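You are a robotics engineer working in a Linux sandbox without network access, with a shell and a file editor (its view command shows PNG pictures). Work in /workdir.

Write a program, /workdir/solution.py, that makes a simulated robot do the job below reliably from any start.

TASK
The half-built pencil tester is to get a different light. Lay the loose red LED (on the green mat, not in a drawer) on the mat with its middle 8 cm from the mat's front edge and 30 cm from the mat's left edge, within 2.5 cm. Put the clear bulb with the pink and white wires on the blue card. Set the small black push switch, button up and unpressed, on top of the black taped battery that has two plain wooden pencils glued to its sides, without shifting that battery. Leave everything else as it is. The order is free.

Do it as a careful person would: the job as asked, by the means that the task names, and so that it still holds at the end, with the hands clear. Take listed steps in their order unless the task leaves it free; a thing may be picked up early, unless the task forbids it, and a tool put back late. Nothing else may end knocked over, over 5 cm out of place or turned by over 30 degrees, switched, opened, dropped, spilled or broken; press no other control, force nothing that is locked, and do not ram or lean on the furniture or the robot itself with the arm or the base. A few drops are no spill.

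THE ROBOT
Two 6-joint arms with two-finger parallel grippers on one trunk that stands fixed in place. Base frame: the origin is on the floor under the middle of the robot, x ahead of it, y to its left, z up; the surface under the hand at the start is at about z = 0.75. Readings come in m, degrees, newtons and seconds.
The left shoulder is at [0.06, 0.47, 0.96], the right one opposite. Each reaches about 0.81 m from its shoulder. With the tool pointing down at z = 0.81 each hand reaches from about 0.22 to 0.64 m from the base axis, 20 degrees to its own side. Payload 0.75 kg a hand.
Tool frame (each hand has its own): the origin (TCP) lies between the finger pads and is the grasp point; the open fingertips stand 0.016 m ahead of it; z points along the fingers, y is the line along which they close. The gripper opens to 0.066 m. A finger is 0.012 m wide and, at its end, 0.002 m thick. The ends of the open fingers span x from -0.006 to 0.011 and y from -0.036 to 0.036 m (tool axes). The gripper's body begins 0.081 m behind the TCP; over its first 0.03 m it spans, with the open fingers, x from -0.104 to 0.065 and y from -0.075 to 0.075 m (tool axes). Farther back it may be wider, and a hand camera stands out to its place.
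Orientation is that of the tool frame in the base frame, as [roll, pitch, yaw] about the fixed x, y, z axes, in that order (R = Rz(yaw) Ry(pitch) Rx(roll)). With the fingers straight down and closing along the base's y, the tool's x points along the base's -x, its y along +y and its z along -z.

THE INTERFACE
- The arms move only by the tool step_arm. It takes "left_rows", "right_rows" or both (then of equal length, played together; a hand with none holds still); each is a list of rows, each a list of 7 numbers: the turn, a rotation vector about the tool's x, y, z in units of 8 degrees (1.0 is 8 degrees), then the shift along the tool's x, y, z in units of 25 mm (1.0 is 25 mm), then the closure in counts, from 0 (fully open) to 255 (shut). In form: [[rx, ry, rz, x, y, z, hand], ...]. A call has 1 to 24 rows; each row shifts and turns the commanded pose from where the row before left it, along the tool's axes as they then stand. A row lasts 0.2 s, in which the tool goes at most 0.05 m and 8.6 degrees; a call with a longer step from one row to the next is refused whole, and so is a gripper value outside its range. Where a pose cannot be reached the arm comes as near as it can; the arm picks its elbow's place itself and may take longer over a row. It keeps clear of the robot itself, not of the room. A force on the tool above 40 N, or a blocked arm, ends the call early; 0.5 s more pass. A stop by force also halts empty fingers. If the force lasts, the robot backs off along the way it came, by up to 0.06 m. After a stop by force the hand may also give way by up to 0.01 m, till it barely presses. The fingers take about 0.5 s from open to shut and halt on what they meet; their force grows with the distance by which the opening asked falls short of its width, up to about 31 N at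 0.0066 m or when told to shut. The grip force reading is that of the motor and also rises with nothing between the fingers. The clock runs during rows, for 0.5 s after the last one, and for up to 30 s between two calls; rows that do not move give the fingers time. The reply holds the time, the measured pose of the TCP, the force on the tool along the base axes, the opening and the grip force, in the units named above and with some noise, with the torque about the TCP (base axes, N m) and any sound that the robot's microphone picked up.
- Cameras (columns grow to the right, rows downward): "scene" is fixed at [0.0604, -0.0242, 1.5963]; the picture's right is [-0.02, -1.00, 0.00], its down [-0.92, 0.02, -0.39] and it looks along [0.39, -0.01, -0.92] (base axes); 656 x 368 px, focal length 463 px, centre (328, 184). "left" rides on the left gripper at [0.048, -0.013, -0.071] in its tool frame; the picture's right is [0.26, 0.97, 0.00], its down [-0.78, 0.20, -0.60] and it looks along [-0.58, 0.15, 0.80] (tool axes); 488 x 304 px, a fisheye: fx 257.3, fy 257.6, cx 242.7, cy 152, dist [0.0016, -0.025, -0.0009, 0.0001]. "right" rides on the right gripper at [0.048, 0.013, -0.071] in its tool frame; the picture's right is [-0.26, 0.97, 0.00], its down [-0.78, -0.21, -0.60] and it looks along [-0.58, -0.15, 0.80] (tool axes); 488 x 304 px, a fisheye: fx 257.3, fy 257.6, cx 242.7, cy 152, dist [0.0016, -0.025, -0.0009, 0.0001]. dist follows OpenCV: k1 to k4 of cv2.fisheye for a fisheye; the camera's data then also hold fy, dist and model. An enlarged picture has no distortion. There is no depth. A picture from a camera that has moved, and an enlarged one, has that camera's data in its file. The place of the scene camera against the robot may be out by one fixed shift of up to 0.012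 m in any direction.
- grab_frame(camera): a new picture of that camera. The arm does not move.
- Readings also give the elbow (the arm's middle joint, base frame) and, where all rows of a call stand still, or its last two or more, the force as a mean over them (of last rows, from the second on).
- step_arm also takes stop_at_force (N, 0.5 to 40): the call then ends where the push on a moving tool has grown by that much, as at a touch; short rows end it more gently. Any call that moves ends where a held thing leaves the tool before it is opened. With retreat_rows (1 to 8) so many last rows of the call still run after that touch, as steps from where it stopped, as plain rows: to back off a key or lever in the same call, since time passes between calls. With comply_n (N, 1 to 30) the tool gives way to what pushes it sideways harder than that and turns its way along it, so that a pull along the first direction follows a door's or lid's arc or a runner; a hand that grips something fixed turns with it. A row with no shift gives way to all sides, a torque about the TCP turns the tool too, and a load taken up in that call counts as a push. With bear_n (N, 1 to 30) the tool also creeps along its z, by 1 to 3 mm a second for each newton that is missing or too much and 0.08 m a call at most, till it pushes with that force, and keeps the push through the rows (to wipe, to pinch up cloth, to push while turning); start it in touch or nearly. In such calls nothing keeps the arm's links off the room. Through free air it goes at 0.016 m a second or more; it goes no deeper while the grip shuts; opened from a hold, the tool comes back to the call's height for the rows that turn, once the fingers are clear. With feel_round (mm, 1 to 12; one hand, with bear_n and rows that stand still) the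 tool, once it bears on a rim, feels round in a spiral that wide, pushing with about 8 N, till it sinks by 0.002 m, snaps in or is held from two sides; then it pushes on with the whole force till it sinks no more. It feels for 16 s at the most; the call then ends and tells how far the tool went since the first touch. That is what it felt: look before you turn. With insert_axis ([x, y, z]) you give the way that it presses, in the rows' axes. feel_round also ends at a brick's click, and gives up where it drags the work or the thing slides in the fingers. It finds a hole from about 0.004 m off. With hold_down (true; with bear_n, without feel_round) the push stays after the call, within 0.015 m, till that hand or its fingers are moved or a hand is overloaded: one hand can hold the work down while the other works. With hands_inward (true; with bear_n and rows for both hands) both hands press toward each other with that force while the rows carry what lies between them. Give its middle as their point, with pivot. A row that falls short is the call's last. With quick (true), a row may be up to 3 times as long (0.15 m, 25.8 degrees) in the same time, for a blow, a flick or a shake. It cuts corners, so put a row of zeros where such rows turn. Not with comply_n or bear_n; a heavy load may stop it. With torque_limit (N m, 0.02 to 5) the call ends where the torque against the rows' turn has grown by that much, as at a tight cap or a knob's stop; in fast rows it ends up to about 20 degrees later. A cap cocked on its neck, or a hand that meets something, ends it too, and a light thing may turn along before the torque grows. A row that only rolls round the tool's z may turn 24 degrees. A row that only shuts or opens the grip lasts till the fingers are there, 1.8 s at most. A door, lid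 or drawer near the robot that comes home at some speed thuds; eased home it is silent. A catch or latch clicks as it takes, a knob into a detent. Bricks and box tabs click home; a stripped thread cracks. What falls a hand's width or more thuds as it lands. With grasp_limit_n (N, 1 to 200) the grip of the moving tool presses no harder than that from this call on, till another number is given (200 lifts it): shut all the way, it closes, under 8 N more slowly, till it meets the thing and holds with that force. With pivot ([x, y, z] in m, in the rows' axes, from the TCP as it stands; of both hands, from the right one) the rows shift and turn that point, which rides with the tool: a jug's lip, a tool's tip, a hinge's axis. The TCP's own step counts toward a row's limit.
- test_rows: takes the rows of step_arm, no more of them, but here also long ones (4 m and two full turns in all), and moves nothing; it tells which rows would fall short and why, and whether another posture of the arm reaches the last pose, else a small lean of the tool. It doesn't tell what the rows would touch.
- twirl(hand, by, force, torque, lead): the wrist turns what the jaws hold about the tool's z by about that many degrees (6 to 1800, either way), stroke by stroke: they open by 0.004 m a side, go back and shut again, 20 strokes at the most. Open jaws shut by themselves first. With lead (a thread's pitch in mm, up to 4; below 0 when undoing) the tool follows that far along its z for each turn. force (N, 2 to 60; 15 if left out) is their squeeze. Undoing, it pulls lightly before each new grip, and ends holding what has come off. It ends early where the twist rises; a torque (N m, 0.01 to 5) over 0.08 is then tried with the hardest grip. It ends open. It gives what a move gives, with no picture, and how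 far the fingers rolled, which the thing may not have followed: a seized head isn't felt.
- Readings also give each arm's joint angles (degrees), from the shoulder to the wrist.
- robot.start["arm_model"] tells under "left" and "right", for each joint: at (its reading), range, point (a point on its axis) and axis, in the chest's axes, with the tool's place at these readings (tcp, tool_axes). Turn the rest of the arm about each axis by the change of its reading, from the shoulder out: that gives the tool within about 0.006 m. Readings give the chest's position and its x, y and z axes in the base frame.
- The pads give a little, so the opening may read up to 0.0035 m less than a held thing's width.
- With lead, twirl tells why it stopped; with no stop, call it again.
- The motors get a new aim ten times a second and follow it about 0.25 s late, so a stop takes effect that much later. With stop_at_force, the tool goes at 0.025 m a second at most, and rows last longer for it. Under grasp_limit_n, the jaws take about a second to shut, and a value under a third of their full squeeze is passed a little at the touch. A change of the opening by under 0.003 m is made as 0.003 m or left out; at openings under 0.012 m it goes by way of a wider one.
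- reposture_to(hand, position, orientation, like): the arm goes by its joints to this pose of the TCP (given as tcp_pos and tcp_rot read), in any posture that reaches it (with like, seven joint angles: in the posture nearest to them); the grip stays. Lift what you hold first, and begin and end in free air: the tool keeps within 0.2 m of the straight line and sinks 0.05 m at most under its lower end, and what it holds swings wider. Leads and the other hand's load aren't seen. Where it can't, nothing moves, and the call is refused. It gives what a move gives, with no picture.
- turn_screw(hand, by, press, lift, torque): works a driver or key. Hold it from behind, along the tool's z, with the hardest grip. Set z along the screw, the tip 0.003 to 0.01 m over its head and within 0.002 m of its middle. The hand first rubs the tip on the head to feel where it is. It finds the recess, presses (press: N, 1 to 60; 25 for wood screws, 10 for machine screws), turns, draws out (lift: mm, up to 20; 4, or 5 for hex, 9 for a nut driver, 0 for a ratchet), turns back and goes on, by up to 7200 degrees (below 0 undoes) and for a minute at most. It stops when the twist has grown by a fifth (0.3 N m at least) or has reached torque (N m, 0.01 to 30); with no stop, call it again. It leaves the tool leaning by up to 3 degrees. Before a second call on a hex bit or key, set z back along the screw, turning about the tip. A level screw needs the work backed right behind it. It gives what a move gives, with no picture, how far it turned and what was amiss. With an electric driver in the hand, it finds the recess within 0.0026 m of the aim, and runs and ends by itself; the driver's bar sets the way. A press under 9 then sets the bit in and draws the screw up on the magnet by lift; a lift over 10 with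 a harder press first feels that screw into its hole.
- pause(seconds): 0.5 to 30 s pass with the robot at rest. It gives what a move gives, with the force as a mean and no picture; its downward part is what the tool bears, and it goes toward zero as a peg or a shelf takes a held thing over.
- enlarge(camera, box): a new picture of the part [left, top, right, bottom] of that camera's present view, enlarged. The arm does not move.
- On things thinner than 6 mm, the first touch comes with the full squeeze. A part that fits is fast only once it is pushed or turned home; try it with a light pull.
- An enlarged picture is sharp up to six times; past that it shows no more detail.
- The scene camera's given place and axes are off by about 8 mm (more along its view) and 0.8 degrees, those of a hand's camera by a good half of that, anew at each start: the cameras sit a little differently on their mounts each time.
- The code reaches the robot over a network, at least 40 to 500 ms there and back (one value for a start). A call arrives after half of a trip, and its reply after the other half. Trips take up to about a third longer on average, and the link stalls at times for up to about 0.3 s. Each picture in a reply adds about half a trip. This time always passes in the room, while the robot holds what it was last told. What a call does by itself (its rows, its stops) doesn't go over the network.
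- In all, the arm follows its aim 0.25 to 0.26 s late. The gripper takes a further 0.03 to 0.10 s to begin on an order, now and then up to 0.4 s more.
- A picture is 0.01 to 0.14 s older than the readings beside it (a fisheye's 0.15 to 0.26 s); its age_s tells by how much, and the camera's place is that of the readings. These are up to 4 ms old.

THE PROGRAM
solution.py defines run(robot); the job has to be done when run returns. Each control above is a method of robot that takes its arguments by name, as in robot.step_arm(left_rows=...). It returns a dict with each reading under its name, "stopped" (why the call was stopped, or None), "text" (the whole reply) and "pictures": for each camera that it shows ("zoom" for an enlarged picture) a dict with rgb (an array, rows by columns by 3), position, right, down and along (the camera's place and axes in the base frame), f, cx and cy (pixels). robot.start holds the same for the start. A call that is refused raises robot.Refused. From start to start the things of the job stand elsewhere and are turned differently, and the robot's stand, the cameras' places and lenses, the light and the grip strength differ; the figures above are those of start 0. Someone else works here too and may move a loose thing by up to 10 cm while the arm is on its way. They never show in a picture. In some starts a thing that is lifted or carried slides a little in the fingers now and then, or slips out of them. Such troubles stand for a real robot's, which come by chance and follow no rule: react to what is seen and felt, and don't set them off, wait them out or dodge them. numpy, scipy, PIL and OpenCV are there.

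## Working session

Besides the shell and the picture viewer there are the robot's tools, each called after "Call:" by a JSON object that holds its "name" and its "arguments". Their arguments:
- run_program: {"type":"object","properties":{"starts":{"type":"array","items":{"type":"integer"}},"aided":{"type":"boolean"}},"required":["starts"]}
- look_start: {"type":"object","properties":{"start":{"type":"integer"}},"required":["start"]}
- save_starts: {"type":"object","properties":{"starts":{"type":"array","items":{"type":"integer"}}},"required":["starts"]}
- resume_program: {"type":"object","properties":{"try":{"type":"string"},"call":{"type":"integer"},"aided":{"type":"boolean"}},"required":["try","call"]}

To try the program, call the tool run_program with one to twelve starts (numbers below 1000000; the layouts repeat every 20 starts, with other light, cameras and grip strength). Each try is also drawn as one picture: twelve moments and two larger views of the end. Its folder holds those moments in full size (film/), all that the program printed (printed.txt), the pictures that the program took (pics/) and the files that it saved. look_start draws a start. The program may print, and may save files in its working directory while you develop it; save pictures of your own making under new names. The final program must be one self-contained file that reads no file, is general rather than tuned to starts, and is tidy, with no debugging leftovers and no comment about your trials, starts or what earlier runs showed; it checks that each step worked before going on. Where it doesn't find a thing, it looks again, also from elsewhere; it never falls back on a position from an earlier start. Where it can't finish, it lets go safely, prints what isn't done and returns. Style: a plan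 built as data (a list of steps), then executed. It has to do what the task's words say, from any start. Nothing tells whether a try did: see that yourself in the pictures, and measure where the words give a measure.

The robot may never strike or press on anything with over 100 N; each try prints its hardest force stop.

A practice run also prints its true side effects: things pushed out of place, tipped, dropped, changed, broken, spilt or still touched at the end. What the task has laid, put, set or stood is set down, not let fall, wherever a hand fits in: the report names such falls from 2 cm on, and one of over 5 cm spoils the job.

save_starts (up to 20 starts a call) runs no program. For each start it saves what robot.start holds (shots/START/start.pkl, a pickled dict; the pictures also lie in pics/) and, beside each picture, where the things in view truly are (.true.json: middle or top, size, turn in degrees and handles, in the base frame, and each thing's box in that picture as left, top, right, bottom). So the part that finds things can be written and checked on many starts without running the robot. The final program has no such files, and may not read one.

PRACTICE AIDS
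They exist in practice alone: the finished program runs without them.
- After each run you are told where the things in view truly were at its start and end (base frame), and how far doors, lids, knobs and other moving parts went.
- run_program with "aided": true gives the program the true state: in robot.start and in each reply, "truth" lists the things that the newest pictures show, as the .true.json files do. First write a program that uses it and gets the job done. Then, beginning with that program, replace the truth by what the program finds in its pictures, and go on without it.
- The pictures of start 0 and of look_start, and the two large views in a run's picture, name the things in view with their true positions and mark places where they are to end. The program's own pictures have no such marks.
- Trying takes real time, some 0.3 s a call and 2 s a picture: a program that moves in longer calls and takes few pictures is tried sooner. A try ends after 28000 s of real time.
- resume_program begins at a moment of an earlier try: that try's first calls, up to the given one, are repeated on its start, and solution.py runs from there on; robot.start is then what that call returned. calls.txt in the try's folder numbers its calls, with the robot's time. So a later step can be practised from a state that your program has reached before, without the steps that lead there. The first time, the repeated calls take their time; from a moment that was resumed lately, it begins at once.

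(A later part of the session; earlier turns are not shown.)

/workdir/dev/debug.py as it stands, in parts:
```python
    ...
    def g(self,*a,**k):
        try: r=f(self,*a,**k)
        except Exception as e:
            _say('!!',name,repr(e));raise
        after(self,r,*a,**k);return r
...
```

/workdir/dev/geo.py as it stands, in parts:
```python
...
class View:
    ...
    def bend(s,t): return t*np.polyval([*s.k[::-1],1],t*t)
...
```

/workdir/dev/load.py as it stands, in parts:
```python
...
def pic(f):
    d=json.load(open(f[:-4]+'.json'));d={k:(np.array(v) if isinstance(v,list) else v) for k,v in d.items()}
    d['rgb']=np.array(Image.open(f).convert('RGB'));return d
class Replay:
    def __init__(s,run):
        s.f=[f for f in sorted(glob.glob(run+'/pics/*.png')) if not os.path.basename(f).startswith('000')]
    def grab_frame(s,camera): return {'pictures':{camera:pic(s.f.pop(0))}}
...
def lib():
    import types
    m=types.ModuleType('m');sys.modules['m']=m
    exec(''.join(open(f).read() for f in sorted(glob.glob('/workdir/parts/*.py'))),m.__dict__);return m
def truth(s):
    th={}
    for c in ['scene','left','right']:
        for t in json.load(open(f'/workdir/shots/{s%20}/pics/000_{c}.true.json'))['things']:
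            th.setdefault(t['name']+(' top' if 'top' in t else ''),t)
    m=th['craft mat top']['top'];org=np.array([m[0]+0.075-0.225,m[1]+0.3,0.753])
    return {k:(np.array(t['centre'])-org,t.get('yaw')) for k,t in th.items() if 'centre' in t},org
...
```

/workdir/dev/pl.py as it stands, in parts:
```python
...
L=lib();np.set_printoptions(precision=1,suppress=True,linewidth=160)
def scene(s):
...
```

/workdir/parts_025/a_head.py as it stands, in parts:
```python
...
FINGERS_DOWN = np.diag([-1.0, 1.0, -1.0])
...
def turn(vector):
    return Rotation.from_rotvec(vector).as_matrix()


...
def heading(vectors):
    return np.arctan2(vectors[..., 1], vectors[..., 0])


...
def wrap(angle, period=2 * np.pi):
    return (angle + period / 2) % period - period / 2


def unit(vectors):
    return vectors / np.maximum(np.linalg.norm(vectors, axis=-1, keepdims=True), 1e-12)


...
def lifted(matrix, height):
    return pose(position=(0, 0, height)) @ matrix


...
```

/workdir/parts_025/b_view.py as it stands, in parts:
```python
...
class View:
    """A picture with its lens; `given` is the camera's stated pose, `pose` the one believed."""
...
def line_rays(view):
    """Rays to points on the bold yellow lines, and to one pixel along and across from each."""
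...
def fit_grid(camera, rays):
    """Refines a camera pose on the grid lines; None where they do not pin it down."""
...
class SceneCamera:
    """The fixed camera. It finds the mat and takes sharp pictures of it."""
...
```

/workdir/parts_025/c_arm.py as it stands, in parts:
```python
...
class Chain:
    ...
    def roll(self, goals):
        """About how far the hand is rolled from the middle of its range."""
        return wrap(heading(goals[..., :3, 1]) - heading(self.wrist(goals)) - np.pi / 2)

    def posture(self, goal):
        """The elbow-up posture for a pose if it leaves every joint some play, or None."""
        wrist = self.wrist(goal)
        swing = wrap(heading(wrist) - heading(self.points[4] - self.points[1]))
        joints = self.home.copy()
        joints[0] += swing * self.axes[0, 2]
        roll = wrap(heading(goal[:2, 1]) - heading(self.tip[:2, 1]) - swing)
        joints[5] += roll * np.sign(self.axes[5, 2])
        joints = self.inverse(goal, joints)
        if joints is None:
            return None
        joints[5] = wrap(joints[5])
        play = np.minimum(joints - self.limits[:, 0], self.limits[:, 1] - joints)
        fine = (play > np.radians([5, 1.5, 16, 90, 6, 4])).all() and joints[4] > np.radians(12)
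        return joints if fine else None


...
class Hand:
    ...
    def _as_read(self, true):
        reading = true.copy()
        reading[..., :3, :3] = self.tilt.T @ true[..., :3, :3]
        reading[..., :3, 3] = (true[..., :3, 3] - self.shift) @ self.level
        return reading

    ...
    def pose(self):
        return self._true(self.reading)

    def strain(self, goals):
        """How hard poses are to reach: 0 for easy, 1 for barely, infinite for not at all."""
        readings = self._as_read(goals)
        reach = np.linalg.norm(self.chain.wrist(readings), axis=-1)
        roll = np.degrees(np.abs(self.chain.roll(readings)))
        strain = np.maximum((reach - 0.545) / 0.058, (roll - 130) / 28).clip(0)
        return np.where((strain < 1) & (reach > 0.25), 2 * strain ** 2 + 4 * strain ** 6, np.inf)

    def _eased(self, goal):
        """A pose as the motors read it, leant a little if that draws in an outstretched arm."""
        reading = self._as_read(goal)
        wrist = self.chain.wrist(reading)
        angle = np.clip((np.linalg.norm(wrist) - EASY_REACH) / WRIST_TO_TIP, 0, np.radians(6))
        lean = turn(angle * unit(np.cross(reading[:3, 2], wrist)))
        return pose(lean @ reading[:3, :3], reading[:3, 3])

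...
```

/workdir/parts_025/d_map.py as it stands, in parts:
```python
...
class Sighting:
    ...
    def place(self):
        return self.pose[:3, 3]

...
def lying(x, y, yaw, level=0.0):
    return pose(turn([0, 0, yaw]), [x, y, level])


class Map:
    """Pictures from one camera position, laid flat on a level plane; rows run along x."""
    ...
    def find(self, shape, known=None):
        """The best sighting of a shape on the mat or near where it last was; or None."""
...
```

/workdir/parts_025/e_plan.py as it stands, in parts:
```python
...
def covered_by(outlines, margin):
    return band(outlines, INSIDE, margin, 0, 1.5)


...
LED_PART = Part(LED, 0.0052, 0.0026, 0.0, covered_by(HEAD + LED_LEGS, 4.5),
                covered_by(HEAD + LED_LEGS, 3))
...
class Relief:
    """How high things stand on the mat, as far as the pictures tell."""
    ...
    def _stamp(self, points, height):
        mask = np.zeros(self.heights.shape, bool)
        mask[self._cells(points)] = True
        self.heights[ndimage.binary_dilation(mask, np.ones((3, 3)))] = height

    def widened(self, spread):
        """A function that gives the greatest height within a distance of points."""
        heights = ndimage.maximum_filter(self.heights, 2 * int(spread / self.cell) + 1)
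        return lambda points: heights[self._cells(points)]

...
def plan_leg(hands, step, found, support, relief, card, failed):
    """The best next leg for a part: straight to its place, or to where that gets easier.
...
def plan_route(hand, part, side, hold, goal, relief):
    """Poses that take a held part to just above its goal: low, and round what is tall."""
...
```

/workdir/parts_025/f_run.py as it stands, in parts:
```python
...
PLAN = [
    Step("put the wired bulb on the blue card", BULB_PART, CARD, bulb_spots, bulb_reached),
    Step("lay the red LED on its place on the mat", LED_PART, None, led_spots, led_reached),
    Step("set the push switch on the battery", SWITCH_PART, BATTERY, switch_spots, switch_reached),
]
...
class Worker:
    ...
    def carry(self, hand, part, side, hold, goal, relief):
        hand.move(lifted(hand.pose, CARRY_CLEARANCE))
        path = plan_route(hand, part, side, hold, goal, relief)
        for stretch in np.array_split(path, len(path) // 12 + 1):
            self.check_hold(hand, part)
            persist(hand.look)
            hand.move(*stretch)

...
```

```bash
cd /workdir; python3 - <<'E'
def sub(p,a,b):
    s=open(p).read();assert s.count(a)==1,(p,a,s.count(a));open(p,'w').write(s.replace(a,b))
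p='parts/c_arm.py'
sub(p,'''    def posture(self, goal):''','''    def bend(self, goals):
        """How far the hand is bent down from the line of the forearm."""
        upper, fore = np.linalg.norm(np.diff(self.points[[1, 2, 4]], axis=0), axis=1)
        wrist, fingers = self.wrist(goals), goals[..., :3, 2]
        reach = np.linalg.norm(wrist, axis=-1)
        cosine = (reach ** 2 + fore ** 2 - upper ** 2) / (2 * reach * fore)
        forearm = np.arcsin(wrist[..., 2] / reach) - np.arccos(cosine.clip(-1, 1))
        outward = (unit(wrist[..., :2]) * fingers[..., :2]).sum(-1)
        return forearm - np.arctan2(fingers[..., 2], outward)

    def posture(self, goal):''')
sub(p,'''        strain = np.maximum((reach - 0.545) / 0.058, (roll - 130) / 28).clip(0)
''','''        bend = np.degrees(self.chain.bend(readings))
        strain = np.max([(reach - 0.545) / 0.058, (roll - 130) / 28, (32 - bend) / 16], 0).clip(0)
''')
E
cat > dev/t32.py <<'E'
from pl import *
np.set_printoptions(precision=2)
rng=np.random.default_rng(0);bad=[];n=0;S=[]
for s in (17,0,5,4):
  m,F,H=scene(s)
  for h in H:
    for it in range(1500):
        lean=np.radians(rng.choice([0,8,-8,16,-16,23,-23,-30]))
        P=L.lying(rng.uniform(0.04,0.36),rng.uniform(-0.52,-0.03),rng.uniform(0,6.28),rng.uniform(0,0.04))@L.pose(L.FINGERS_DOWN@L.turn([0,lean,0]))
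        st=h.strain(P)
        if np.isfinite(st):
            n+=1;R=h._eased(P);c=h.chain
            j=c.posture(R)
            if j is None:
                lim=c.limits.copy();c.limits=lim*10;j=c.posture(R);c.limits=lim
                bad.append(1);print(s,h.side,f'{st:.2f}',np.degrees(lean).round(),None if j is None else np.degrees(j).round(),np.linalg.norm(c.wrist(h._as_read(P))).round(3),np.degrees(c.bend(R)).round(),np.degrees(c.roll(R)).round()) if len(bad)<25 else 0
            else: S.append((np.degrees(j[4]-c.bend(R)),np.degrees(j[3]),st))
print(n,len(bad));S=np.array(S);print(np.percentile(S,[0,1,50,99,100],axis=0))
E
python3 dev/t32.py
```

```text
4491 0
[[ -1.07 -59.89   0.  ]
 [ -0.76 -40.76   0.  ]
 [  0.74  -0.01   0.  ]
 [  8.74  39.71   5.66]
 [ 14.61  55.24   6.  ]]
```

```bash
cd /workdir; cat > dev/t33.py <<'E'
from pl import *
rng=np.random.default_rng(int(sys.argv[1]));N=int(sys.argv[2]);tot=bad=0
for s in range(20):
  m,F,H=scene(s);line=f'{s}: '
  for it in range(N):
   for step in L.PLAN:
    f=F[step.part.shape];r=L.Relief([m],F[L.BATTERY],step.part,f)
    if it and step.part is L.SWITCH_PART:
        a=rng.uniform(0,6.28);p=f.place[:2]+rng.uniform(0.04,0.1)*np.array([np.cos(a),np.sin(a)])
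        if r.widened(0.016)(np.r_[p,0])>0.005: continue
        f=L.Sighting(L.lying(*p,L.heading(f.pose[:3,0])+rng.normal()*0.3))
    out='';ok=False;failed=[]
    for k in range(4):
        for h in H: h.tilt=L.turn(rng.normal(size=3)*np.radians(2.2))
        try:g=L.plan_leg(H,step,f,F[step.onto],r,F[L.CARD],failed)
        except L.Trouble: out+='FAIL';break
        h=g.hand;h.tilt=h.tilt@L.turn(rng.normal(size=3)*np.radians(1.2));D=F[g.onto].pose@g.spot
        h.reading=h._as_read(L.lifted(f.pose@g.hold,0.012))
        path=[*(L.lifted(f.pose@g.reach,z) for z in(0.036,0)),*L.plan_route(h,step.part,f.side,g.hold,D,r),D@g.hold]
        inf=[i for i,P in enumerate(path) if h.chain.posture(h._eased(P)) is None]
        out+=f'{h.side[0]}{np.degrees(np.arcsin(g.hold[2,0])):.0f}'+(f'!{inf[0]}-{inf[-1]}/{len(path)}' if inf else '')+'>';tot+=1
        if inf: bad+=1;failed.append(g);continue
        f=L.Sighting(D,f.side);failed=[]
        if step.reached(L.Sighting(np.linalg.inv(F[step.onto].pose)@D)):ok=True;break
    if N==1 or '!' in out or not ok or out.count('>')>2: line+=f'{step.part.shape.name[-4:]} {out}{"" if ok else f" NO {f.place*1000}"}  '
  if len(line)>5: print(line,flush=True)
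print(tot,bad)
E
python3 dev/t33.py 0 1 > /tmp/o1 & python3 dev/t33.py 1 4 > /tmp/o2; wait; cat /tmp/o1; echo; cat /tmp/o2
```

```text
0: bulb r-8>   LED l-16>  itch r-30>  
1: bulb l-30>   LED l0>  itch l-30>  
2: bulb r-8>   LED l-16>  itch r-23>  
3: bulb r-8>   LED l0>  itch r-23>l-16>  
4: bulb r16>   LED l8>  itch r-16>  
5: bulb l-8>   LED l0>  itch r-30>l0>  
6: bulb r23>   LED l-16>  itch r-30>  
7: bulb l-30>r0>   LED l0>  itch r-16>l-8>  
8: bulb r16>   LED l-16>  itch r-30>  
9: bulb l-23>   LED l0>  itch r-16>l0>  
10: bulb r8>   LED l0>  itch l-30>  
11: bulb l-16>r-8>   LED l0>  itch l-23>  
12: bulb l0>   LED l0>  itch l-16>  
13: bulb r0>   LED l-16>  itch r-23>  
14: bulb l-16>r0>   LED l0>  itch r-8>l0>  
15: bulb r16>   LED l0>  itch r-8>l0>  
16: bulb r8>   LED l-16>  itch r-30>  
17: bulb r-30>r0>   LED l0>  itch r-8>l-8>  
18: bulb r0>   LED r-8>  itch r-30>  
19: bulb r16>   LED l-8>  itch r-23>  
71 0

3: itch l-30!2-8/36>r-30!2-2/21>r-30!2-2/21>r-30!2-2/21> NO [ 297.7 -295.1    0. ]  
16: itch FAIL NO [ 280.9 -294.2    0. ]  
275 4
```

```bash
cd /workdir; python3 - <<'E'
import glob,re,numpy as np
for f in sorted(glob.glob('runs/0*/log.txt')):
    L=open(f).read().split('\n')
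    for i,l in enumerate(L):
        if 'advance' in l and 'switch is no longer' in l:
            a=[x for x in L[:i] if 'find push switch [' in x][-1:];b=[x for x in L[i:] if 'find push switch [' in x][:1]
            if a and b:
                p,q=(np.array(re.findall(r'-?\d+\.?\d*',x[0])[:4],float) for x in(a,b))
                print(f[5:16],p[[0,1,3]],q[[0,1,3]],(q-p)[:2].round(),np.hypot(*(q-p)[:2]).round())
E
```

```text
007_start21 [ 239.2 -361.4  122. ] [ 241.9 -425.6  123. ] [  3. -64.] 64.0
007_start27 [ 239.2 -368.8   31. ] [ 181.7 -352.1   26. ] [-58.  17.] 60.0
008_start31 [ 158.4 -237.3   77. ] [ 158.8 -237.3   77. ] [0. 0.] 0.0
008_start31 [ 158.8 -237.3   77. ] [ 158.8 -237.3   77. ] [0. 0.] 0.0
008_start31 [ 158.8 -237.3   77. ] [ 158.8 -237.3   77. ] [0. 0.] 0.0
008_start31 [ 158.8 -237.3   77. ] [ 158.4 -237.3   77. ] [-0.  0.] 0.0
008_start31 [ 158.4 -237.3   77. ] [ 158.8 -237.3   77. ] [0. 0.] 0.0
008_start32 [ 233.8 -217.9   45. ] [ 233.8 -217.9   45. ] [0. 0.] 0.0
008_start32 [ 233.8 -217.9   45. ] [ 234.  -218.1   46. ] [ 0. -0.] 0.0
008_start32 [ 234.  -218.1   46. ] [ 234.  -218.1   46. ] [0. 0.] 0.0
008_start32 [ 234.  -218.1   46. ] [ 233.8 -217.9   45. ] [-0.  0.] 0.0
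008_start32 [ 233.8 -217.9   45. ] [ 234.  -218.1   46. ] [ 0. -0.] 0.0
008_start35 [ 171.  -230.2  138. ] [ 171.  -230.2  138. ] [0. 0.] 0.0
008_start35 [ 171.  -230.2  138. ] [ 171.  -230.2  138. ] [0. 0.] 0.0
008_start35 [ 171.  -230.2  138. ] [ 171.  -230.2  138. ] [0. 0.] 0.0
008_start35 [ 171.  -230.2  138. ] [ 171.  -230.2  138. ] [0. 0.] 0.0
008_start35 [ 171.  -230.2  138. ] [ 171.  -230.2  138. ] [0. 0.] 0.0
008_start43 [ 171.6 -246.2   45. ] [ 171.6 -246.2   45. ] [0. 0.] 0.0
008_start43 [ 171.6 -246.2   45. ] [ 171.6 -246.2   45. ] [0. 0.] 0.0
008_start43 [ 171.6 -246.2   45. ] [ 171.2 -246.    44. ] [-0.  0.] 0.0
008_start43 [ 171.2 -246.    44. ] [ 171.6 -246.2   45. ] [ 0. -0.] 0.0
008_start43 [ 171.6 -246.2   45. ] [ 171.6 -246.2   45. ] [0. 0.] 0.0
008_start45 [ 175.6 -234.   140. ] [ 175.6 -234.   140. ] [0. 0.] 0.0
008_start45 [ 175.6 -234.   140. ] [ 175.6 -234.   140. ] [0. 0.] 0.0
008_start45 [ 175.6 -234.   140. ] [ 175.6 -234.   140. ] [0. 0.] 0.0
008_start45 [ 175.6 -234.   140. ] [ 175.6 -234.   140. ] [0. 0.] 0.0
008_start45 [ 175.6 -234.   140. ] [ 175.6 -234.   140. ] [0. 0.] 0.0
009_start26 [ 238.  -382.2    5. ] [ 177.8 -418.8    3. ] [-60. -37.] 70.0
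009_start43 [ 260.7 -362.5   71. ] [ 307.6 -409.7   71. ] [ 47. -47.] 67.0
009_start45 [ 236.4 -374.4   64. ] [ 285.7 -314.    64. ] [49. 60.] 78.0
010_start26 [ 238.  -382.2    5. ] [ 317.5 -421.2    3. ] [ 80. -39.] 89.0
012_start49 [ 121.7 -300.6   76. ] [ 176.1 -311.6   75. ] [ 54. -11.] 56.0
013_start16 [ 244.1 -379.4  142. ] [ 183.1 -362.7  142. ] [-61.  17.] 63.0
014_start18 [ 260.7 -362.7   71. ] [ 184.4 -361.5   83. ] [-76.   1.] 76.0
017_start18 [ 260.7 -362.7   71. ] [ 314.1 -395.8   71. ] [ 53. -33.] 63.0
017_start19 [ 260.6 -362.4   71. ] [ 254.6 -417.6   71. ] [ -6. -55.] 56.0
021_start23 [ 120.5 -298.7   76. ] [ 152. -344.   75.] [ 32. -45.] 55.0
024_start62 [ 240.8 -377.3   22. ] [ 190.4 -339.6   20. ] [-50.  38.] 63.0
024_start63 [ 119.5 -299.7   77. ] [ 184.1 -320.3   72. ] [ 65. -21.] 68.0
024_start67 [ 237.6 -369.    31. ] [ 277.  -406.8   30. ] [ 39. -38.] 55.0
025_start72 [ 260.8 -362.4   71. ] [ 323.5 -289.5   74. ] [63. 73.] 96.0
025_start75 [ 236.2 -379.1   22. ] [ 146.6 -348.5   21. ] [-90.  31.] 95.0
026_start77 [ 232.3 -373.    13. ] [ 189.9 -452.2   12. ] [-42. -79.] 90.0
```

```bash
cd /workdir; cat > dev/t34.py <<'E'
from pl import *
par=int(sys.argv[1]);rng=np.random.default_rng(par);N=int(sys.argv[2]);tot=bad=0;step=L.PLAN[2]
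for s in range(par,20,2):
  m,F,H=scene(s);f0=F[L.SWITCH];r=L.Relief([m],F[L.BATTERY],step.part,f0);T,org=truth(s)
  r._stamp(F[L.BULB].carry(L.covered_by(L.HEAD+L.WIRES,5)),0);r._stamp(F[L.LED].carry(L.LED_PART.body),0)
  for it in range(N):
    a=2*np.pi*(it+rng.uniform())/N;p=f0.place[:2]+rng.uniform(0.055,0.1)*np.array([np.cos(a),np.sin(a)])
    if r.widened(0.018)(np.r_[p,0])>0.005: continue
    f=L.Sighting(L.lying(*p,L.heading(f0.pose[:3,0])));tot+=1
    for h in H: h.tilt=L.turn(rng.normal(size=3)*np.radians(2.2))
    try:g=L.plan_leg(H,step,f,F[step.onto],r,F[L.CARD],[])
    except L.Trouble:
        bad+=1;b=f.place+org;d=[b[:2]-h.chain.points[1,:2] for h in H]
        print(s,f.place[:2]*1000,'base',b[:2]*1000,'dist',[round(float(np.linalg.norm(x)),3) for x in d],'axis off',[round(float(np.degrees(L.wrap(L.heading(x)-L.heading(f.pose[:2,0]),np.pi)))) for x in d],flush=True)
print(tot,bad)
E
python3 dev/t34.py 0 16 > /tmp/o1 & python3 dev/t34.py 1 16 > /tmp/o2; wait; cat /tmp/o1; echo; cat /tmp/o2
```

```text
0 [ 319.1 -316.7] base [593.1 -61.7] dist [0.753, 0.671] axis off [18, -80]
156 1

1 [ 334.1 -341.3] base [558.1 -36.3] dist [0.71, 0.661] axis off [13, -81]
3 [ 341.2 -305.1] base [615.2  -0.1] dist [0.727, 0.727] axis off [69, -31]
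5 [ 317.3 -349.8] base [591.3  55.2] dist [0.674, 0.747] axis off [78, -19]
5 [ 308.  -384.4] base [582.   20.6] dist [0.689, 0.716] axis off [75, -21]
154 4
```

```bash
cd /workdir; cat parts/*.py > solution.py; python3 -c "import solution"; awk 'length>100{print FNR": "length}' solution.py; tail -c 200 solution.py | cat -A | tail -3; grep -n "open(\|truth\|pickle" solution.py; md5sum solution.py; ls runs/025_start70/pics | tail -4; ls runs/025_start70/film
```

```text
        print(f"Cannot go on: {trouble}.")$
    for step in pending:$
        print(f"Not done: {step.words}.")$
96ed22fa3375fb273dd5916dd5f67f09  solution.py
172_zoom.json
172_zoom.png
173_zoom.json
173_zoom.png
00_0s.png
01_10s.png
02_36s.png
03_47s.png
04_57s.png
05_76s.png
06_93s.png
07_112s.png
08_125s.png
09_139s.png
10_166s.png
11_175s.png
```

Call:
{"name": "run_program", "arguments": {"starts": [117,104,106,108,115,116,119,105,109,110]}}

```text
start 117: the program ran to its end; ended at 450 s after 331 calls; force stops 0; side effects: none; picture: runs/027_start117/film.png
truly, at the start (base frame, m): push switch middle [0.456, -0.068, 0.756], turned -167.0 degrees; taped battery middle [0.427, 0.073, 0.762], turned -81.0 degrees; release card middle [0.32, -0.14, 0.753], turned -90.0 degrees; led middle [0.326, 0.248, 0.756], turned -90.0 degrees; craft mat top [0.374, 0.005, 0.753], turned -90.0 degrees; wire middle [0.419, 0.075, 0.772]; glued pencil middle [0.41, 0.088, 0.762], turned 9.0 degrees; wire middle [0.467, 0.159, 0.756]; battery clip middle [0.453, 0.077, 0.762], turned -81.0 degrees; glued pencil middle [0.414, 0.053, 0.762], turned 9.0 degrees; push switch button middle [0.456, -0.068, 0.762], slid to -0.0 (shut 0.0, open 0.002); pencil middle [0.373, -0.24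, 0.756], turned -2.0 degrees; craft mat middle [0.449, 0.005, 0.751], turned -90.0 degrees; pencil middle [0.378, -0.27, 0.756], turned 2.0 degrees; finished pencil tester middle [0.441, 0.381, 0.762], turned -15.0 degrees; brass wool tin middle [0.42, -0.326, 0.766], turned -90.0 degrees
truly, at the end (base frame, m): push switch middle [0.435, 0.071, 0.774], turned -161.0 degrees; taped battery middle [0.426, 0.073, 0.762], turned -81.0 degrees; wired led middle [0.323, -0.158, 0.756], turned -132.0 degrees; release card middle [0.319, -0.14, 0.753], turned -90.0 degrees; craft mat top [0.373, 0.005, 0.753], turned -90.0 degrees; soldering iron middle [0.414, -0.506, 0.784], turned -90.0 degrees; beech block middle [0.403, 0.611, 0.754], turned -103.0 degrees; soldering iron stand middle [0.415, -0.49, 0.773], turned -90.0 degrees; acrylic bar middle [0.437, 0.594, 0.752], turned -88.0 degrees; steel bar middle [0.471, 0.618, 0.752], turned -96.0 degrees; glass test dish middle [0.445, 0.72, 0.765], turned -90.0 degrees; tester button middle [0.439, 0.376, 0.777], slid to -0.0 (shut 0.0, open 0.002); brass wool tin middle [0.42, -0.326, 0.766], turned -90.0 degrees; copper strip middle [0.505, 0.6, 0.751], turned -81.0 degrees; finished pencil tester middle [0.441, 0.381, 0.762], turned -15.0 degrees; pencil middle [0.377, -0.27, 0.756], turned 2.0 degrees
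truly, parts that move: push switch button slides from 0 (shut) to 2 (open) mm: -0 at the start, -0 to -0 on the way, -0 at the end; tester button slides from 0 (shut) to 2 (open) mm: -0 at the start, -0 to -0 on the way, -0 at the end; shavings drawer slides from 0 (shut) to 48 (open) mm: -0 at the start, -0 to -0 on the way, -0 at the end; glue gun trigger slides from 0 (shut) to 10 (open) mm: -0 at the start, -0 to -0 on the way, -0 at the end
Trying to set the push switch on the battery: the push switch is no longer where it was.
Trying to set the push switch on the battery: the fingers do not get down beside the push switch.

start 104: the program ran to its end; ended at 178 s after 187 calls; force stops 0; side effects: none; picture: runs/027_start104/film.png
truly, at the start (base frame, m): push switch middle [0.464, -0.111, 0.756], turned -108.0 degrees; taped battery middle [0.427, 0.023, 0.762], turned -81.0 degrees; release card middle [0.32, -0.19, 0.753], turned -90.0 degrees; led middle [0.286, 0.158, 0.756], turned -90.0 degrees; craft mat top [0.374, -0.045, 0.753], turned -90.0 degrees; wire middle [0.419, 0.025, 0.772]; glued pencil middle [0.41, 0.037, 0.762], turned 9.0 degrees; wire middle [0.467, 0.109, 0.756]; battery clip middle [0.453, 0.027, 0.762], turned -81.0 degrees; glued pencil middle [0.414, 0.003, 0.762], turned 9.0 degrees; craft mat middle [0.449, -0.045, 0.751], turned -90.0 degrees; tester button middle [0.439, 0.326, 0.777], slid to -0.0 (shut 0.0, open 0.002); wire middle [0.501, -0.068, 0.755]; pencil middle [0.373, -0.29, 0.756], turned -2.0 degrees; finished pencil tester middle [0.441, 0.331, 0.762], turned -15.0 degrees; wire middle [0.501, -0.079, 0.754]
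truly, at the end (base frame, m): push switch middle [0.435, 0.02, 0.774], turned -162.0 degrees; taped battery middle [0.427, 0.023, 0.762], turned -81.0 degrees; release card middle [0.32, -0.19, 0.753], turned -90.0 degrees; led middle [0.305, -0.045, 0.756], turned -90.0 degrees; craft mat top [0.374, -0.045, 0.753], turned -90.0 degrees; soldering iron middle [0.414, -0.557, 0.784], turned -90.0 degrees; soldering iron stand middle [0.415, -0.54, 0.773], turned -90.0 degrees; brass wool tin middle [0.42, -0.376, 0.766], turned -90.0 degrees; pencil middle [0.378, -0.32, 0.756], turned 2.0 degrees; pencil middle [0.373, -0.29, 0.756], turned -2.0 degrees; finished pencil tester middle [0.441, 0.331, 0.762], turned -15.0 degrees; electric pencil sharpener middle [0.595, 0.45, 0.798], turned -90.0 degrees; glue gun trigger middle [0.604, -0.492, 0.765], slid to -0.0 (shut 0.0, open 0.01); solder reel middle [0.571, -0.659, 0.762], turned -70.0 degrees; hot glue gun middle [0.602, -0.475, 0.765], turned -129.0 degrees; silicone drip pad middle [0.605, -0.465, 0.751], turned -90.0 degrees
truly, parts that move: tester button slides from 0 (shut) to 2 (open) mm: -0 at the start, -0 to -0 on the way, -0 at the end; push switch button slides from 0 (shut) to 2 (open) mm: -0 at the start, -0 to -0 on the way, -0 at the end; glue gun trigger slides from 0 (shut) to 10 (open) mm: -0 at the start, -0 to -0 on the way, -0 at the end; shavings drawer slides from 0 (shut) to 48 (open) mm: -0 at the start, -0 to -0 on the way, -0 at the end

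start 106: the program ran to its end; ended at 224 s after 181 calls; force stops 0; side effects: none; picture: runs/027_start106/film.png
truly, at the start (base frame, m): push switch middle [0.512, -0.127, 0.756], turned 3.0 degrees; taped battery middle [0.477, 0.023, 0.762], turned -81.0 degrees; release card middle [0.37, -0.19, 0.753], turned -90.0 degrees; led middle [0.342, 0.107, 0.756], turned -90.0 degrees; craft mat top [0.424, -0.045, 0.753], turned -90.0 degrees; wire middle [0.469, 0.025, 0.772]; glued pencil middle [0.46, 0.038, 0.762], turned 9.0 degrees; glued pencil middle [0.464, 0.003, 0.762], turned 9.0 degrees; battery clip middle [0.503, 0.027, 0.762], turned -81.0 degrees; pencil middle [0.423, -0.29, 0.756], turned -2.0 degrees; wire middle [0.517, 0.109, 0.756]; pencil middle [0.428, -0.32, 0.756], turned 2.0 degrees; craft mat middle [0.499, -0.045, 0.751], turned -90.0 degrees; brass wool tin middle [0.47, -0.376, 0.766], turned -90.0 degrees; finished pencil tester middle [0.491, 0.331, 0.762], turned -15.0 degrees
truly, at the end (base frame, m): push switch middle [0.486, 0.019, 0.774], turned 18.0 degrees; taped battery middle [0.477, 0.023, 0.762], turned -81.0 degrees; release card middle [0.371, -0.19, 0.753], turned -90.0 degrees; led middle [0.355, -0.043, 0.756], turned -90.0 degrees; craft mat top [0.425, -0.045, 0.753], turned -90.0 degrees; soldering iron middle [0.464, -0.556, 0.784], turned -90.0 degrees; soldering iron stand middle [0.465, -0.54, 0.773], turned -90.0 degrees; brass wool tin middle [0.47, -0.376, 0.766], turned -90.0 degrees; pencil middle [0.429, -0.32, 0.756], turned 2.0 degrees; pencil middle [0.424, -0.29, 0.756], turned -2.0 degrees; wire middle [0.377, -0.174, 0.755]; wire middle [0.384, -0.167, 0.755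]; glue gun trigger middle [0.654, -0.492, 0.765], slid to -0.0 (shut 0.0, open 0.01); solder reel middle [0.621, -0.658, 0.762], turned -70.0 degrees; hot glue gun middle [0.652, -0.475, 0.765], turned -128.0 degrees; silicone drip pad middle [0.655, -0.465, 0.751], turned -90.0 degrees
truly, parts that move: push switch button slides from 0 (shut) to 2 (open) mm: -0 at the start, -0 to -0 on the way, -0 at the end; glue gun trigger slides from 0 (shut) to 10 (open) mm: -0 at the start, -0 to -0 on the way, -0 at the end; tester button slides from 0 (shut) to 2 (open) mm: -0 at the start, -0 to -0 on the way, -0 at the end

start 108: the program ran to its end; ended at 219 s after 175 calls; force stops 0; side effects: none; picture: runs/027_start108/film.png
truly, at the start (base frame, m): push switch middle [0.534, -0.107, 0.756], turned -109.0 degrees; taped battery middle [0.477, 0.023, 0.762], turned -81.0 degrees; release card middle [0.37, -0.19, 0.753], turned -90.0 degrees; led middle [0.353, 0.176, 0.756], turned -90.0 degrees; craft mat top [0.424, -0.045, 0.753], turned -90.0 degrees; wire middle [0.469, 0.025, 0.772]; glued pencil middle [0.46, 0.038, 0.762], turned 9.0 degrees; glued pencil middle [0.464, 0.003, 0.762], turned 9.0 degrees; brass wool tin middle [0.47, -0.376, 0.766], turned -90.0 degrees; pencil middle [0.428, -0.32, 0.756], turned 2.0 degrees; pencil middle [0.423, -0.29, 0.756], turned -2.0 degrees; battery clip middle [0.503, 0.027, 0.762], turned -81.0 degrees; wire middle [0.517, 0.109, 0.756]; craft mat middle [0.499, -0.045, 0.751], turned -90.0 degrees; wire middle [0.514, -0.147, 0.754]; soldering iron stand middle [0.465, -0.54, 0.773], turned -90.0 degrees
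truly, at the end (base frame, m): push switch middle [0.487, 0.019, 0.774], turned -161.0 degrees; taped battery middle [0.477, 0.023, 0.762], turned -81.0 degrees; release card middle [0.37, -0.19, 0.753], turned -90.0 degrees; led middle [0.352, -0.044, 0.756], turned -75.0 degrees; craft mat top [0.424, -0.045, 0.753], turned -90.0 degrees; soldering iron middle [0.464, -0.556, 0.784], turned -90.0 degrees; soldering iron stand middle [0.465, -0.54, 0.773], turned -90.0 degrees; brass wool tin middle [0.47, -0.376, 0.766], turned -90.0 degrees; pencil middle [0.428, -0.32, 0.756], turned 2.0 degrees; pencil middle [0.423, -0.29, 0.756], turned -2.0 degrees; wire middle [0.373, -0.176, 0.755]; wire middle [0.381, -0.169, 0.754]; glue gun trigger middle [0.654, -0.492, 0.765], slid to -0.0 (shut 0.0, open 0.01); solder reel middle [0.621, -0.658, 0.762], turned -70.0 degrees; hot glue gun middle [0.652, -0.475, 0.765], turned -128.0 degrees; silicone drip pad middle [0.655, -0.465, 0.751], turned -90.0 degrees
truly, parts that move: push switch button slides from 0 (shut) to 2 (open) mm: -0 at the start, -0 to -0 on the way, -0 at the end; glue gun trigger slides from 0 (shut) to 10 (open) mm: -0 at the start, -0 to -0 on the way, -0 at the end; tester button slides from 0 (shut) to 2 (open) mm: -0 at the start, -0 to -0 on the way, -0 at the end; shavings drawer slides from 0 (shut) to 48 (open) mm: -0 at the start, -0 to -0 on the way, -0 at the end

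start 115: the program ran to its end; ended at 216 s after 211 calls; force stops 0; side effects: none; picture: runs/027_start115/film.png
truly, at the start (base frame, m): push switch middle [0.461, -0.073, 0.756], turned -156.0 degrees; taped battery middle [0.427, 0.073, 0.762], turned -81.0 degrees; release card middle [0.32, -0.14, 0.753], turned -90.0 degrees; led middle [0.296, 0.118, 0.756], turned -90.0 degrees; craft mat top [0.374, 0.005, 0.753], turned -90.0 degrees; wire middle [0.419, 0.075, 0.772]; glued pencil middle [0.41, 0.087, 0.762], turned 9.0 degrees; wire middle [0.467, 0.159, 0.756]; battery clip middle [0.453, 0.077, 0.762], turned -81.0 degrees; glued pencil middle [0.414, 0.053, 0.762], turned 9.0 degrees; tester button middle [0.439, 0.376, 0.777], slid to -0.0 (shut 0.0, open 0.002); craft mat middle [0.449, 0.005, 0.751], turned -90.0 degrees; finished pencil tester middle [0.441, 0.381, 0.762], turned -15.0 degrees; pencil middle [0.373, -0.24, 0.756], turned -2.0 degrees; push switch button middle [0.461, -0.074, 0.763], slid to -0.0 (shut 0.0, open 0.002); wire middle [0.462, -0.072, 0.754]
truly, at the end (base frame, m): push switch middle [0.436, 0.071, 0.774], turned -161.0 degrees; taped battery middle [0.427, 0.073, 0.762], turned -81.0 degrees; wired led middle [0.323, -0.159, 0.757], turned -129.0 degrees; release card middle [0.32, -0.14, 0.753], turned -90.0 degrees; craft mat top [0.374, 0.005, 0.753], turned -90.0 degrees; soldering iron middle [0.414, -0.507, 0.784], turned -90.0 degrees; beech block middle [0.403, 0.611, 0.754], turned -103.0 degrees; soldering iron stand middle [0.415, -0.49, 0.773], turned -90.0 degrees; acrylic bar middle [0.437, 0.594, 0.752], turned -88.0 degrees; steel bar middle [0.471, 0.618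, 0.752], turned -96.0 degrees; tester button middle [0.439, 0.376, 0.777], slid to -0.0 (shut 0.0, open 0.002); glass test dish middle [0.445, 0.72, 0.765], turned -90.0 degrees; finished pencil tester middle [0.441, 0.381, 0.762], turned -15.0 degrees; brass wool tin middle [0.42, -0.325, 0.766], turned -90.0 degrees; copper strip middle [0.505, 0.6, 0.751], turned -81.0 degrees; pencil middle [0.378, -0.27, 0.756], turned 2.0 degrees
truly, parts that move: tester button slides from 0 (shut) to 2 (open) mm: -0 at the start, -0 to -0 on the way, -0 at the end; push switch button slides from 0 (shut) to 2 (open) mm: -0 at the start, -0 to -0 on the way, -0 at the end; shavings drawer slides from 0 (shut) to 48 (open) mm: -0 at the start, -0 to -0 on the way, -0 at the end; glue gun trigger slides from 0 (shut) to 10 (open) mm: -0 at the start, -0 to -0 on the way, -0 at the end

start 116: the program ran to its end; ended at 263 s after 185 calls; force stops 0; side effects: none; picture: runs/027_start116/film.png
truly, at the start (base frame, m): push switch middle [0.517, -0.123, 0.756], turned -39.0 degrees; taped battery middle [0.477, 0.023, 0.762], turned -81.0 degrees; release card middle [0.37, -0.19, 0.753], turned -90.0 degrees; led middle [0.387, 0.199, 0.756], turned -90.0 degrees; craft mat top [0.424, -0.045, 0.753], turned -90.0 degrees; glued pencil middle [0.46, 0.037, 0.762], turned 9.0 degrees; wire middle [0.469, 0.025, 0.772]; pencil middle [0.423, -0.29, 0.756], turned -2.0 degrees; glued pencil middle [0.464, 0.003, 0.762], turned 9.0 degrees; pencil middle [0.428, -0.32, 0.756], turned 2.0 degrees; battery clip middle [0.503, 0.027, 0.762], turned -81.0 degrees; wire middle [0.517, 0.109, 0.756]; brass wool tin middle [0.47, -0.376, 0.766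], turned -90.0 degrees; craft mat middle [0.499, -0.045, 0.751], turned -90.0 degrees; finished pencil tester middle [0.491, 0.331, 0.762], turned -15.0 degrees; battery meter middle [0.62, 0.335, 0.762], turned -98.0 degrees
truly, at the end (base frame, m): push switch middle [0.491, 0.02, 0.774], turned 19.0 degrees; taped battery middle [0.477, 0.022, 0.762], turned -81.0 degrees; wired led middle [0.369, -0.172, 0.756], turned 49.0 degrees; release card middle [0.37, -0.19, 0.753], turned -90.0 degrees; led middle [0.353, -0.045, 0.756], turned -74.0 degrees; craft mat top [0.423, -0.045, 0.753], turned -90.0 degrees; soldering iron middle [0.464, -0.557, 0.784], turned -90.0 degrees; soldering iron stand middle [0.465, -0.54, 0.773], turned -90.0 degrees; brass wool tin middle [0.47, -0.376, 0.766], turned -90.0 degrees; pencil middle [0.428, -0.32, 0.756], turned 2.0 degrees; pencil middle [0.423, -0.29, 0.756], turned -2.0 degrees; wire middle [0.36, -0.213, 0.755]; wire middle [0.367, -0.205, 0.755]; glue gun trigger middle [0.654, -0.492, 0.765], slid to -0.0 (shut 0.0, open 0.01); solder reel middle [0.621, -0.659, 0.762], turned -70.0 degrees; hot glue gun middle [0.652, -0.475, 0.765], turned -129.0 degrees
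truly, parts that move: push switch button slides from 0 (shut) to 2 (open) mm: -0 at the start, -0 to -0 on the way, -0 at the end; tester button slides from 0 (shut) to 2 (open) mm: -0 at the start, -0 to -0 on the way, -0 at the end; glue gun trigger slides from 0 (shut) to 10 (open) mm: -0 at the start, -0 to -0 on the way, -0 at the end; shavings drawer slides from 0 (shut) to 48 (open) mm: -0 at the start, -0 to -0 on the way, -0 at the end
Trying to set the push switch on the battery: the push switch is no longer where it was.

start 119: the program ran to its end; ended at 201 s after 164 calls; force stops 0; side effects: none; picture: runs/027_start119/film.png
truly, at the start (base frame, m): push switch middle [0.484, -0.108, 0.756], turned -109.0 degrees; taped battery middle [0.427, 0.023, 0.762], turned -81.0 degrees; release card middle [0.32, -0.19, 0.753], turned -90.0 degrees; led middle [0.298, 0.078, 0.756], turned -90.0 degrees; craft mat top [0.374, -0.045, 0.753], turned -90.0 degrees; wire middle [0.419, 0.025, 0.772]; glued pencil middle [0.41, 0.037, 0.762], turned 9.0 degrees; wire middle [0.467, 0.109, 0.756]; battery clip middle [0.453, 0.027, 0.762], turned -81.0 degrees; glued pencil middle [0.414, 0.003, 0.762], turned 9.0 degrees; wire middle [0.452, -0.028, 0.754]; pencil middle [0.373, -0.29, 0.756], turned -2.0 degrees; wire middle [0.453, -0.038, 0.755]; craft mat middle [0.449, -0.045, 0.751], turned -90.0 degrees; pencil middle [0.378, -0.32, 0.756], turned 2.0 degrees; push switch button middle [0.484, -0.108, 0.762], slid to -0.0 (shut 0.0, open 0.002)
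truly, at the end (base frame, m): push switch middle [0.435, 0.018, 0.774], turned -161.0 degrees; taped battery middle [0.427, 0.023, 0.762], turned -81.0 degrees; release card middle [0.32, -0.19, 0.753], turned -90.0 degrees; led middle [0.302, -0.045, 0.756], turned -89.0 degrees; craft mat top [0.374, -0.045, 0.753], turned -90.0 degrees; soldering iron middle [0.414, -0.557, 0.784], turned -90.0 degrees; beech block middle [0.403, 0.561, 0.754], turned -103.0 degrees; soldering iron stand middle [0.415, -0.54, 0.773], turned -90.0 degrees; acrylic bar middle [0.437, 0.544, 0.752], turned -88.0 degrees; steel bar middle [0.471, 0.568, 0.752], turned -96.0 degrees; brass wool tin middle [0.42, -0.376, 0.766], turned -90.0 degrees; pencil middle [0.377, -0.32, 0.756], turned 2.0 degrees; copper strip middle [0.505, 0.55, 0.751], turned -81.0 degrees; pencil middle [0.372, -0.29, 0.756], turned -2.0 degrees; finished pencil tester middle [0.441, 0.331, 0.762], turned -15.0 degrees; electric pencil sharpener middle [0.595, 0.45, 0.798], turned -90.0 degrees
truly, parts that move: push switch button slides from 0 (shut) to 2 (open) mm: -0 at the start, -0 to -0 on the way, -0 at the end; tester button slides from 0 (shut) to 2 (open) mm: -0 at the start, -0 to -0 on the way, -0 at the end

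start 105: the program ran to its end; ended at 210 s after 163 calls; force stops 0; side effects: none; picture: runs/027_start105/film.png
truly, at the start (base frame, m): push switch middle [0.51, 0.031, 0.756], turned 64.0 degrees; taped battery middle [0.477, 0.173, 0.762], turned -81.0 degrees; release card middle [0.37, -0.04, 0.753], turned -90.0 degrees; led middle [0.41, 0.36, 0.756], turned -90.0 degrees; craft mat top [0.424, 0.105, 0.753], turned -90.0 degrees; tester button middle [0.489, 0.476, 0.777], slid to -0.0 (shut 0.0, open 0.002); finished pencil tester middle [0.491, 0.481, 0.762], turned -15.0 degrees; wire middle [0.517, 0.259, 0.756]; pencil middle [0.423, -0.14, 0.756], turned -2.0 degrees; glued pencil middle [0.46, 0.187, 0.762], turned 9.0 degrees; wire middle [0.469, 0.175, 0.772]; pencil middle [0.428, -0.17, 0.756], turned 2.0 degrees; push switch button middle [0.51, 0.031, 0.762], slid to -0.0 (shut 0.0, open 0.002); battery clip middle [0.503, 0.177, 0.762], turned -81.0 degrees; glued pencil middle [0.464, 0.153, 0.762], turned 9.0 degrees; brass wool tin middle [0.47, -0.226, 0.766], turned -90.0 degrees
truly, at the end (base frame, m): push switch middle [0.491, 0.169, 0.774], turned -161.0 degrees; taped battery middle [0.477, 0.173, 0.762], turned -81.0 degrees; wired led middle [0.365, -0.022, 0.756], turned 52.0 degrees; release card middle [0.37, -0.04, 0.753], turned -90.0 degrees; craft mat top [0.424, 0.105, 0.753], turned -90.0 degrees; soldering iron middle [0.464, -0.407, 0.784], turned -90.0 degrees; tester button middle [0.489, 0.476, 0.777], slid to -0.0 (shut 0.0, open 0.002); finished pencil tester middle [0.491, 0.481, 0.762], turned -15.0 degrees; soldering iron stand middle [0.465, -0.39, 0.773], turned -90.0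 degrees; beech block middle [0.453, 0.711, 0.754], turned -103.0 degrees; acrylic bar middle [0.487, 0.694, 0.752], turned -88.0 degrees; glass test dish middle [0.495, 0.82, 0.765], turned -90.0 degrees; brass wool tin middle [0.47, -0.226, 0.766], turned -90.0 degrees; solder reel middle [0.621, -0.509, 0.762], turned -70.0 degrees; electric pencil sharpener middle [0.645, 0.6, 0.798], turned -90.0 degrees; soldering iron cord middle [0.624, -0.619, 0.76]
truly, parts that move: tester button slides from 0 (shut) to 2 (open) mm: -0 at the start, -0 to -0 on the way, -0 at the end; push switch button slides from 0 (shut) to 2 (open) mm: -0 at the start, -0 to -0 on the way, -0 at the end; shavings drawer slides from 0 (shut) to 48 (open) mm: -0 at the start, -0 to -0 on the way, -0 at the end

start 109: the program ran to its end; ended at 359 s after 214 calls; force stops 0; side effects: none; picture: runs/027_start109/film.png
truly, at the start (base frame, m): push switch middle [0.484, -0.058, 0.756], turned -109.0 degrees; taped battery middle [0.427, 0.073, 0.762], turned -81.0 degrees; release card middle [0.32, -0.14, 0.753], turned -90.0 degrees; led middle [0.364, 0.202, 0.756], turned -90.0 degrees; craft mat top [0.374, 0.005, 0.753], turned -90.0 degrees; pencil middle [0.373, -0.24, 0.756], turned -2.0 degrees; wire middle [0.419, 0.075, 0.772]; glued pencil middle [0.41, 0.087, 0.762], turned 9.0 degrees; pencil middle [0.378, -0.27, 0.756], turned 2.0 degrees; glued pencil middle [0.414, 0.053, 0.762], turned 9.0 degrees; battery clip middle [0.453, 0.077, 0.762], turned -81.0 degrees; craft mat middle [0.449, 0.005, 0.751], turned -90.0 degrees; wire middle [0.467, 0.159, 0.756]; brass wool tin middle [0.42, -0.326, 0.766], turned -90.0 degrees;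 tester button middle [0.439, 0.376, 0.777], slid to -0.0 (shut 0.0, open 0.002); finished pencil tester middle [0.441, 0.381, 0.762], turned -15.0 degrees
truly, at the end (base frame, m): push switch middle [0.437, 0.068, 0.774], turned -161.0 degrees; taped battery middle [0.427, 0.073, 0.762], turned -81.0 degrees; wired led middle [0.317, -0.124, 0.756], turned 50.0 degrees; release card middle [0.32, -0.14, 0.753], turned -90.0 degrees; led middle [0.306, 0.005, 0.756], turned -90.0 degrees; craft mat top [0.374, 0.005, 0.753], turned -90.0 degrees; soldering iron middle [0.414, -0.507, 0.784], turned -90.0 degrees; beech block middle [0.403, 0.611, 0.754], turned -103.0 degrees; soldering iron stand middle [0.415, -0.49, 0.773], turned -90.0 degrees; acrylic bar middle [0.437, 0.594, 0.752], turned -88.0 degrees; steel bar middle [0.471, 0.618, 0.752], turned -96.0 degrees; glass test dish middle [0.445, 0.72, 0.765], turned -90.0 degrees; copper strip middle [0.505, 0.6, 0.751], turned -81.0 degrees; finished pencil tester middle [0.441, 0.381, 0.762], turned -15.0 degrees; brass wool tin middle [0.42, -0.326, 0.766], turned -90.0 degrees; pencil middle [0.378, -0.27, 0.756], turned 2.0 degrees
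truly, parts that move: tester button slides from 0 (shut) to 2 (open) mm: -0 at the start, -0 to -0 on the way, -0 at the end; push switch button slides from 0 (shut) to 2 (open) mm: -0 at the start, -0 to -0 on the way, -0 at the end

start 110: the program ran to its end; ended at 214 s after 183 calls; force stops 0; side effects: none; picture: runs/027_start110/film.png
truly, at the start (base frame, m): push switch middle [0.453, -0.059, 0.756], turned 111.0 degrees; taped battery middle [0.427, 0.073, 0.762], turned -81.0 degrees; release card middle [0.32, -0.14, 0.753], turned -90.0 degrees; led middle [0.311, 0.189, 0.756], turned -90.0 degrees; craft mat top [0.374, 0.005, 0.753], turned -90.0 degrees; wire middle [0.419, 0.075, 0.772]; glued pencil middle [0.41, 0.087, 0.762], turned 9.0 degrees; battery clip middle [0.453, 0.077, 0.762], turned -81.0 degrees; glued pencil middle [0.414, 0.053, 0.762], turned 9.0 degrees; wire middle [0.467, 0.159, 0.756]; craft mat middle [0.449, 0.005, 0.751], turned -90.0 degrees; push switch button middle [0.453, -0.059, 0.762], slid to -0.0 (shut 0.0, open 0.002); tester button middle [0.439, 0.376, 0.777], slid to -0.0 (shut 0.0, open 0.002); finished pencil tester middle [0.441, 0.381, 0.762], turned -15.0 degrees; pencil middle [0.373, -0.24, 0.756], turned -2.0 degrees; pencil middle [0.378, -0.27, 0.756], turned 2.0 degrees
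truly, at the end (base frame, m): push switch middle [0.436, 0.068, 0.774], turned -161.0 degrees; taped battery middle [0.427, 0.073, 0.762], turned -81.0 degrees; wired led middle [0.324, -0.155, 0.756], turned -130.0 degrees; release card middle [0.32, -0.14, 0.753], turned -90.0 degrees; craft mat top [0.374, 0.005, 0.753], turned -90.0 degrees; soldering iron middle [0.414, -0.507, 0.784], turned -90.0 degrees; beech block middle [0.403, 0.611, 0.754], turned -103.0 degrees; soldering iron stand middle [0.415, -0.49, 0.773], turned -90.0 degrees; acrylic bar middle [0.437, 0.594, 0.752], turned -88.0 degrees; steel bar middle [0.471, 0.618, 0.752], turned -96.0 degrees; tester button middle [0.439, 0.376, 0.777], slid to -0.0 (shut 0.0, open 0.002); glass test dish middle [0.445, 0.72, 0.765], turned -90.0 degrees; copper strip middle [0.505, 0.6, 0.751], turned -81.0 degrees; finished pencil tester middle [0.441, 0.381, 0.762], turned -15.0 degrees; brass wool tin middle [0.42, -0.326, 0.766], turned -90.0 degrees; pencil middle [0.378, -0.27, 0.756], turned 2.0 degrees
truly, parts that move: push switch button slides from 0 (shut) to 2 (open) mm: -0 at the start, -0 to -0 on the way, -0 at the end; tester button slides from 0 (shut) to 2 (open) mm: -0 at the start, -0 to -0 on the way, -0 at the end
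```

```bash
cd /workdir; cat > dev/final.py <<'E'
import sys,glob;sys.path.insert(0,'dev')
from load import *
import cv2
L=lib();np.set_printoptions(precision=1,suppress=True);ims=[]
for d in sorted(glob.glob(f'runs/{sys.argv[1]}_start*')):
    fs=[f for f in sorted(glob.glob(d+'/pics/*.png')) if not os.path.basename(f).startswith('000')]
    R=Replay(d);R.f=fs[[i for i,f in enumerate(fs) if 'scene' in f][0]:];cam=L.SceneCamera(R)
    vs=[]
    for f in fs[::-1]:
        v=L.View(pic(f))
        if v.given[2,3]<1.4 or len(vs)>=12: break
        vs.append(v)
    rays=np.concatenate([L.line_rays(v)[:,::4] for v in vs],1);P=L.fit_grid(cam.whole.pose,rays)
    for v in vs: v.pose=P
    m=L.Map(vs,*L.WORK_AREA,0.0006);led,bulb,card,bat=(m.find(s) for s in(L.LED,L.BULB,L.CARD,L.BATTERY))
    c=led.carry(L.LED_MIDDLE)*1000
    print(d[5:],f'LED front {c[0]:.0f} left {-c[1]:.0f} mm; bulb head on card',(np.linalg.inv(card.pose)@bulb.pose)[:2,3]*1000,'battery',bat.place[:2]*1000)
    im=L.Map(vs,(0.03,-0.52),(0.26,-0.19),0.00045).rgb[::-1,::-1,::-1].copy()
    cv2.putText(im,d.split('start')[1],(330,40),0,1.3,(0,255,255),2);ims.append(cv2.resize(im,(500,348),interpolation=cv2.INTER_AREA))
ims+=[ims[0]*0]*(-len(ims)%4)
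cv2.imwrite('v/a.png',np.vstack([np.hstack(ims[i:i+4]) for i in range(0,len(ims),4)]))
E
python3 dev/final.py 027
```

```text
027_start104 LED front 81 left 300 mm; bulb head on card [-26.2   1.2] battery [ 202.8 -232.6]
027_start105 LED front 81 left 298 mm; bulb head on card [24.7  3.3] battery [ 202.8 -232.4]
027_start106 LED front 80 left 299 mm; bulb head on card [-23.9  -1.6] battery [ 202.4 -232.4]
027_start108 LED front 78 left 299 mm; bulb head on card [-25.7   0.2] battery [ 202.8 -232.4]
027_start109 LED front 82 left 300 mm; bulb head on card [21.2  0.5] battery [ 202.8 -232. ]
027_start110 LED front 81 left 300 mm; bulb head on card [-21.4  -2.6] battery [ 202.8 -232.6]
027_start115 LED front 80 left 299 mm; bulb head on card [-26.   -0.3] battery [ 202.8 -232.2]
027_start116 LED front 80 left 299 mm; bulb head on card [24.2 -1.5] battery [ 203.4 -232.8]
027_start117 LED front 79 left 298 mm; bulb head on card [-24.8  -2.1] battery [ 203.2 -232.8]
027_start119 LED front 79 left 299 mm; bulb head on card [22.3  0.5] battery [ 202.4 -232.4]
```

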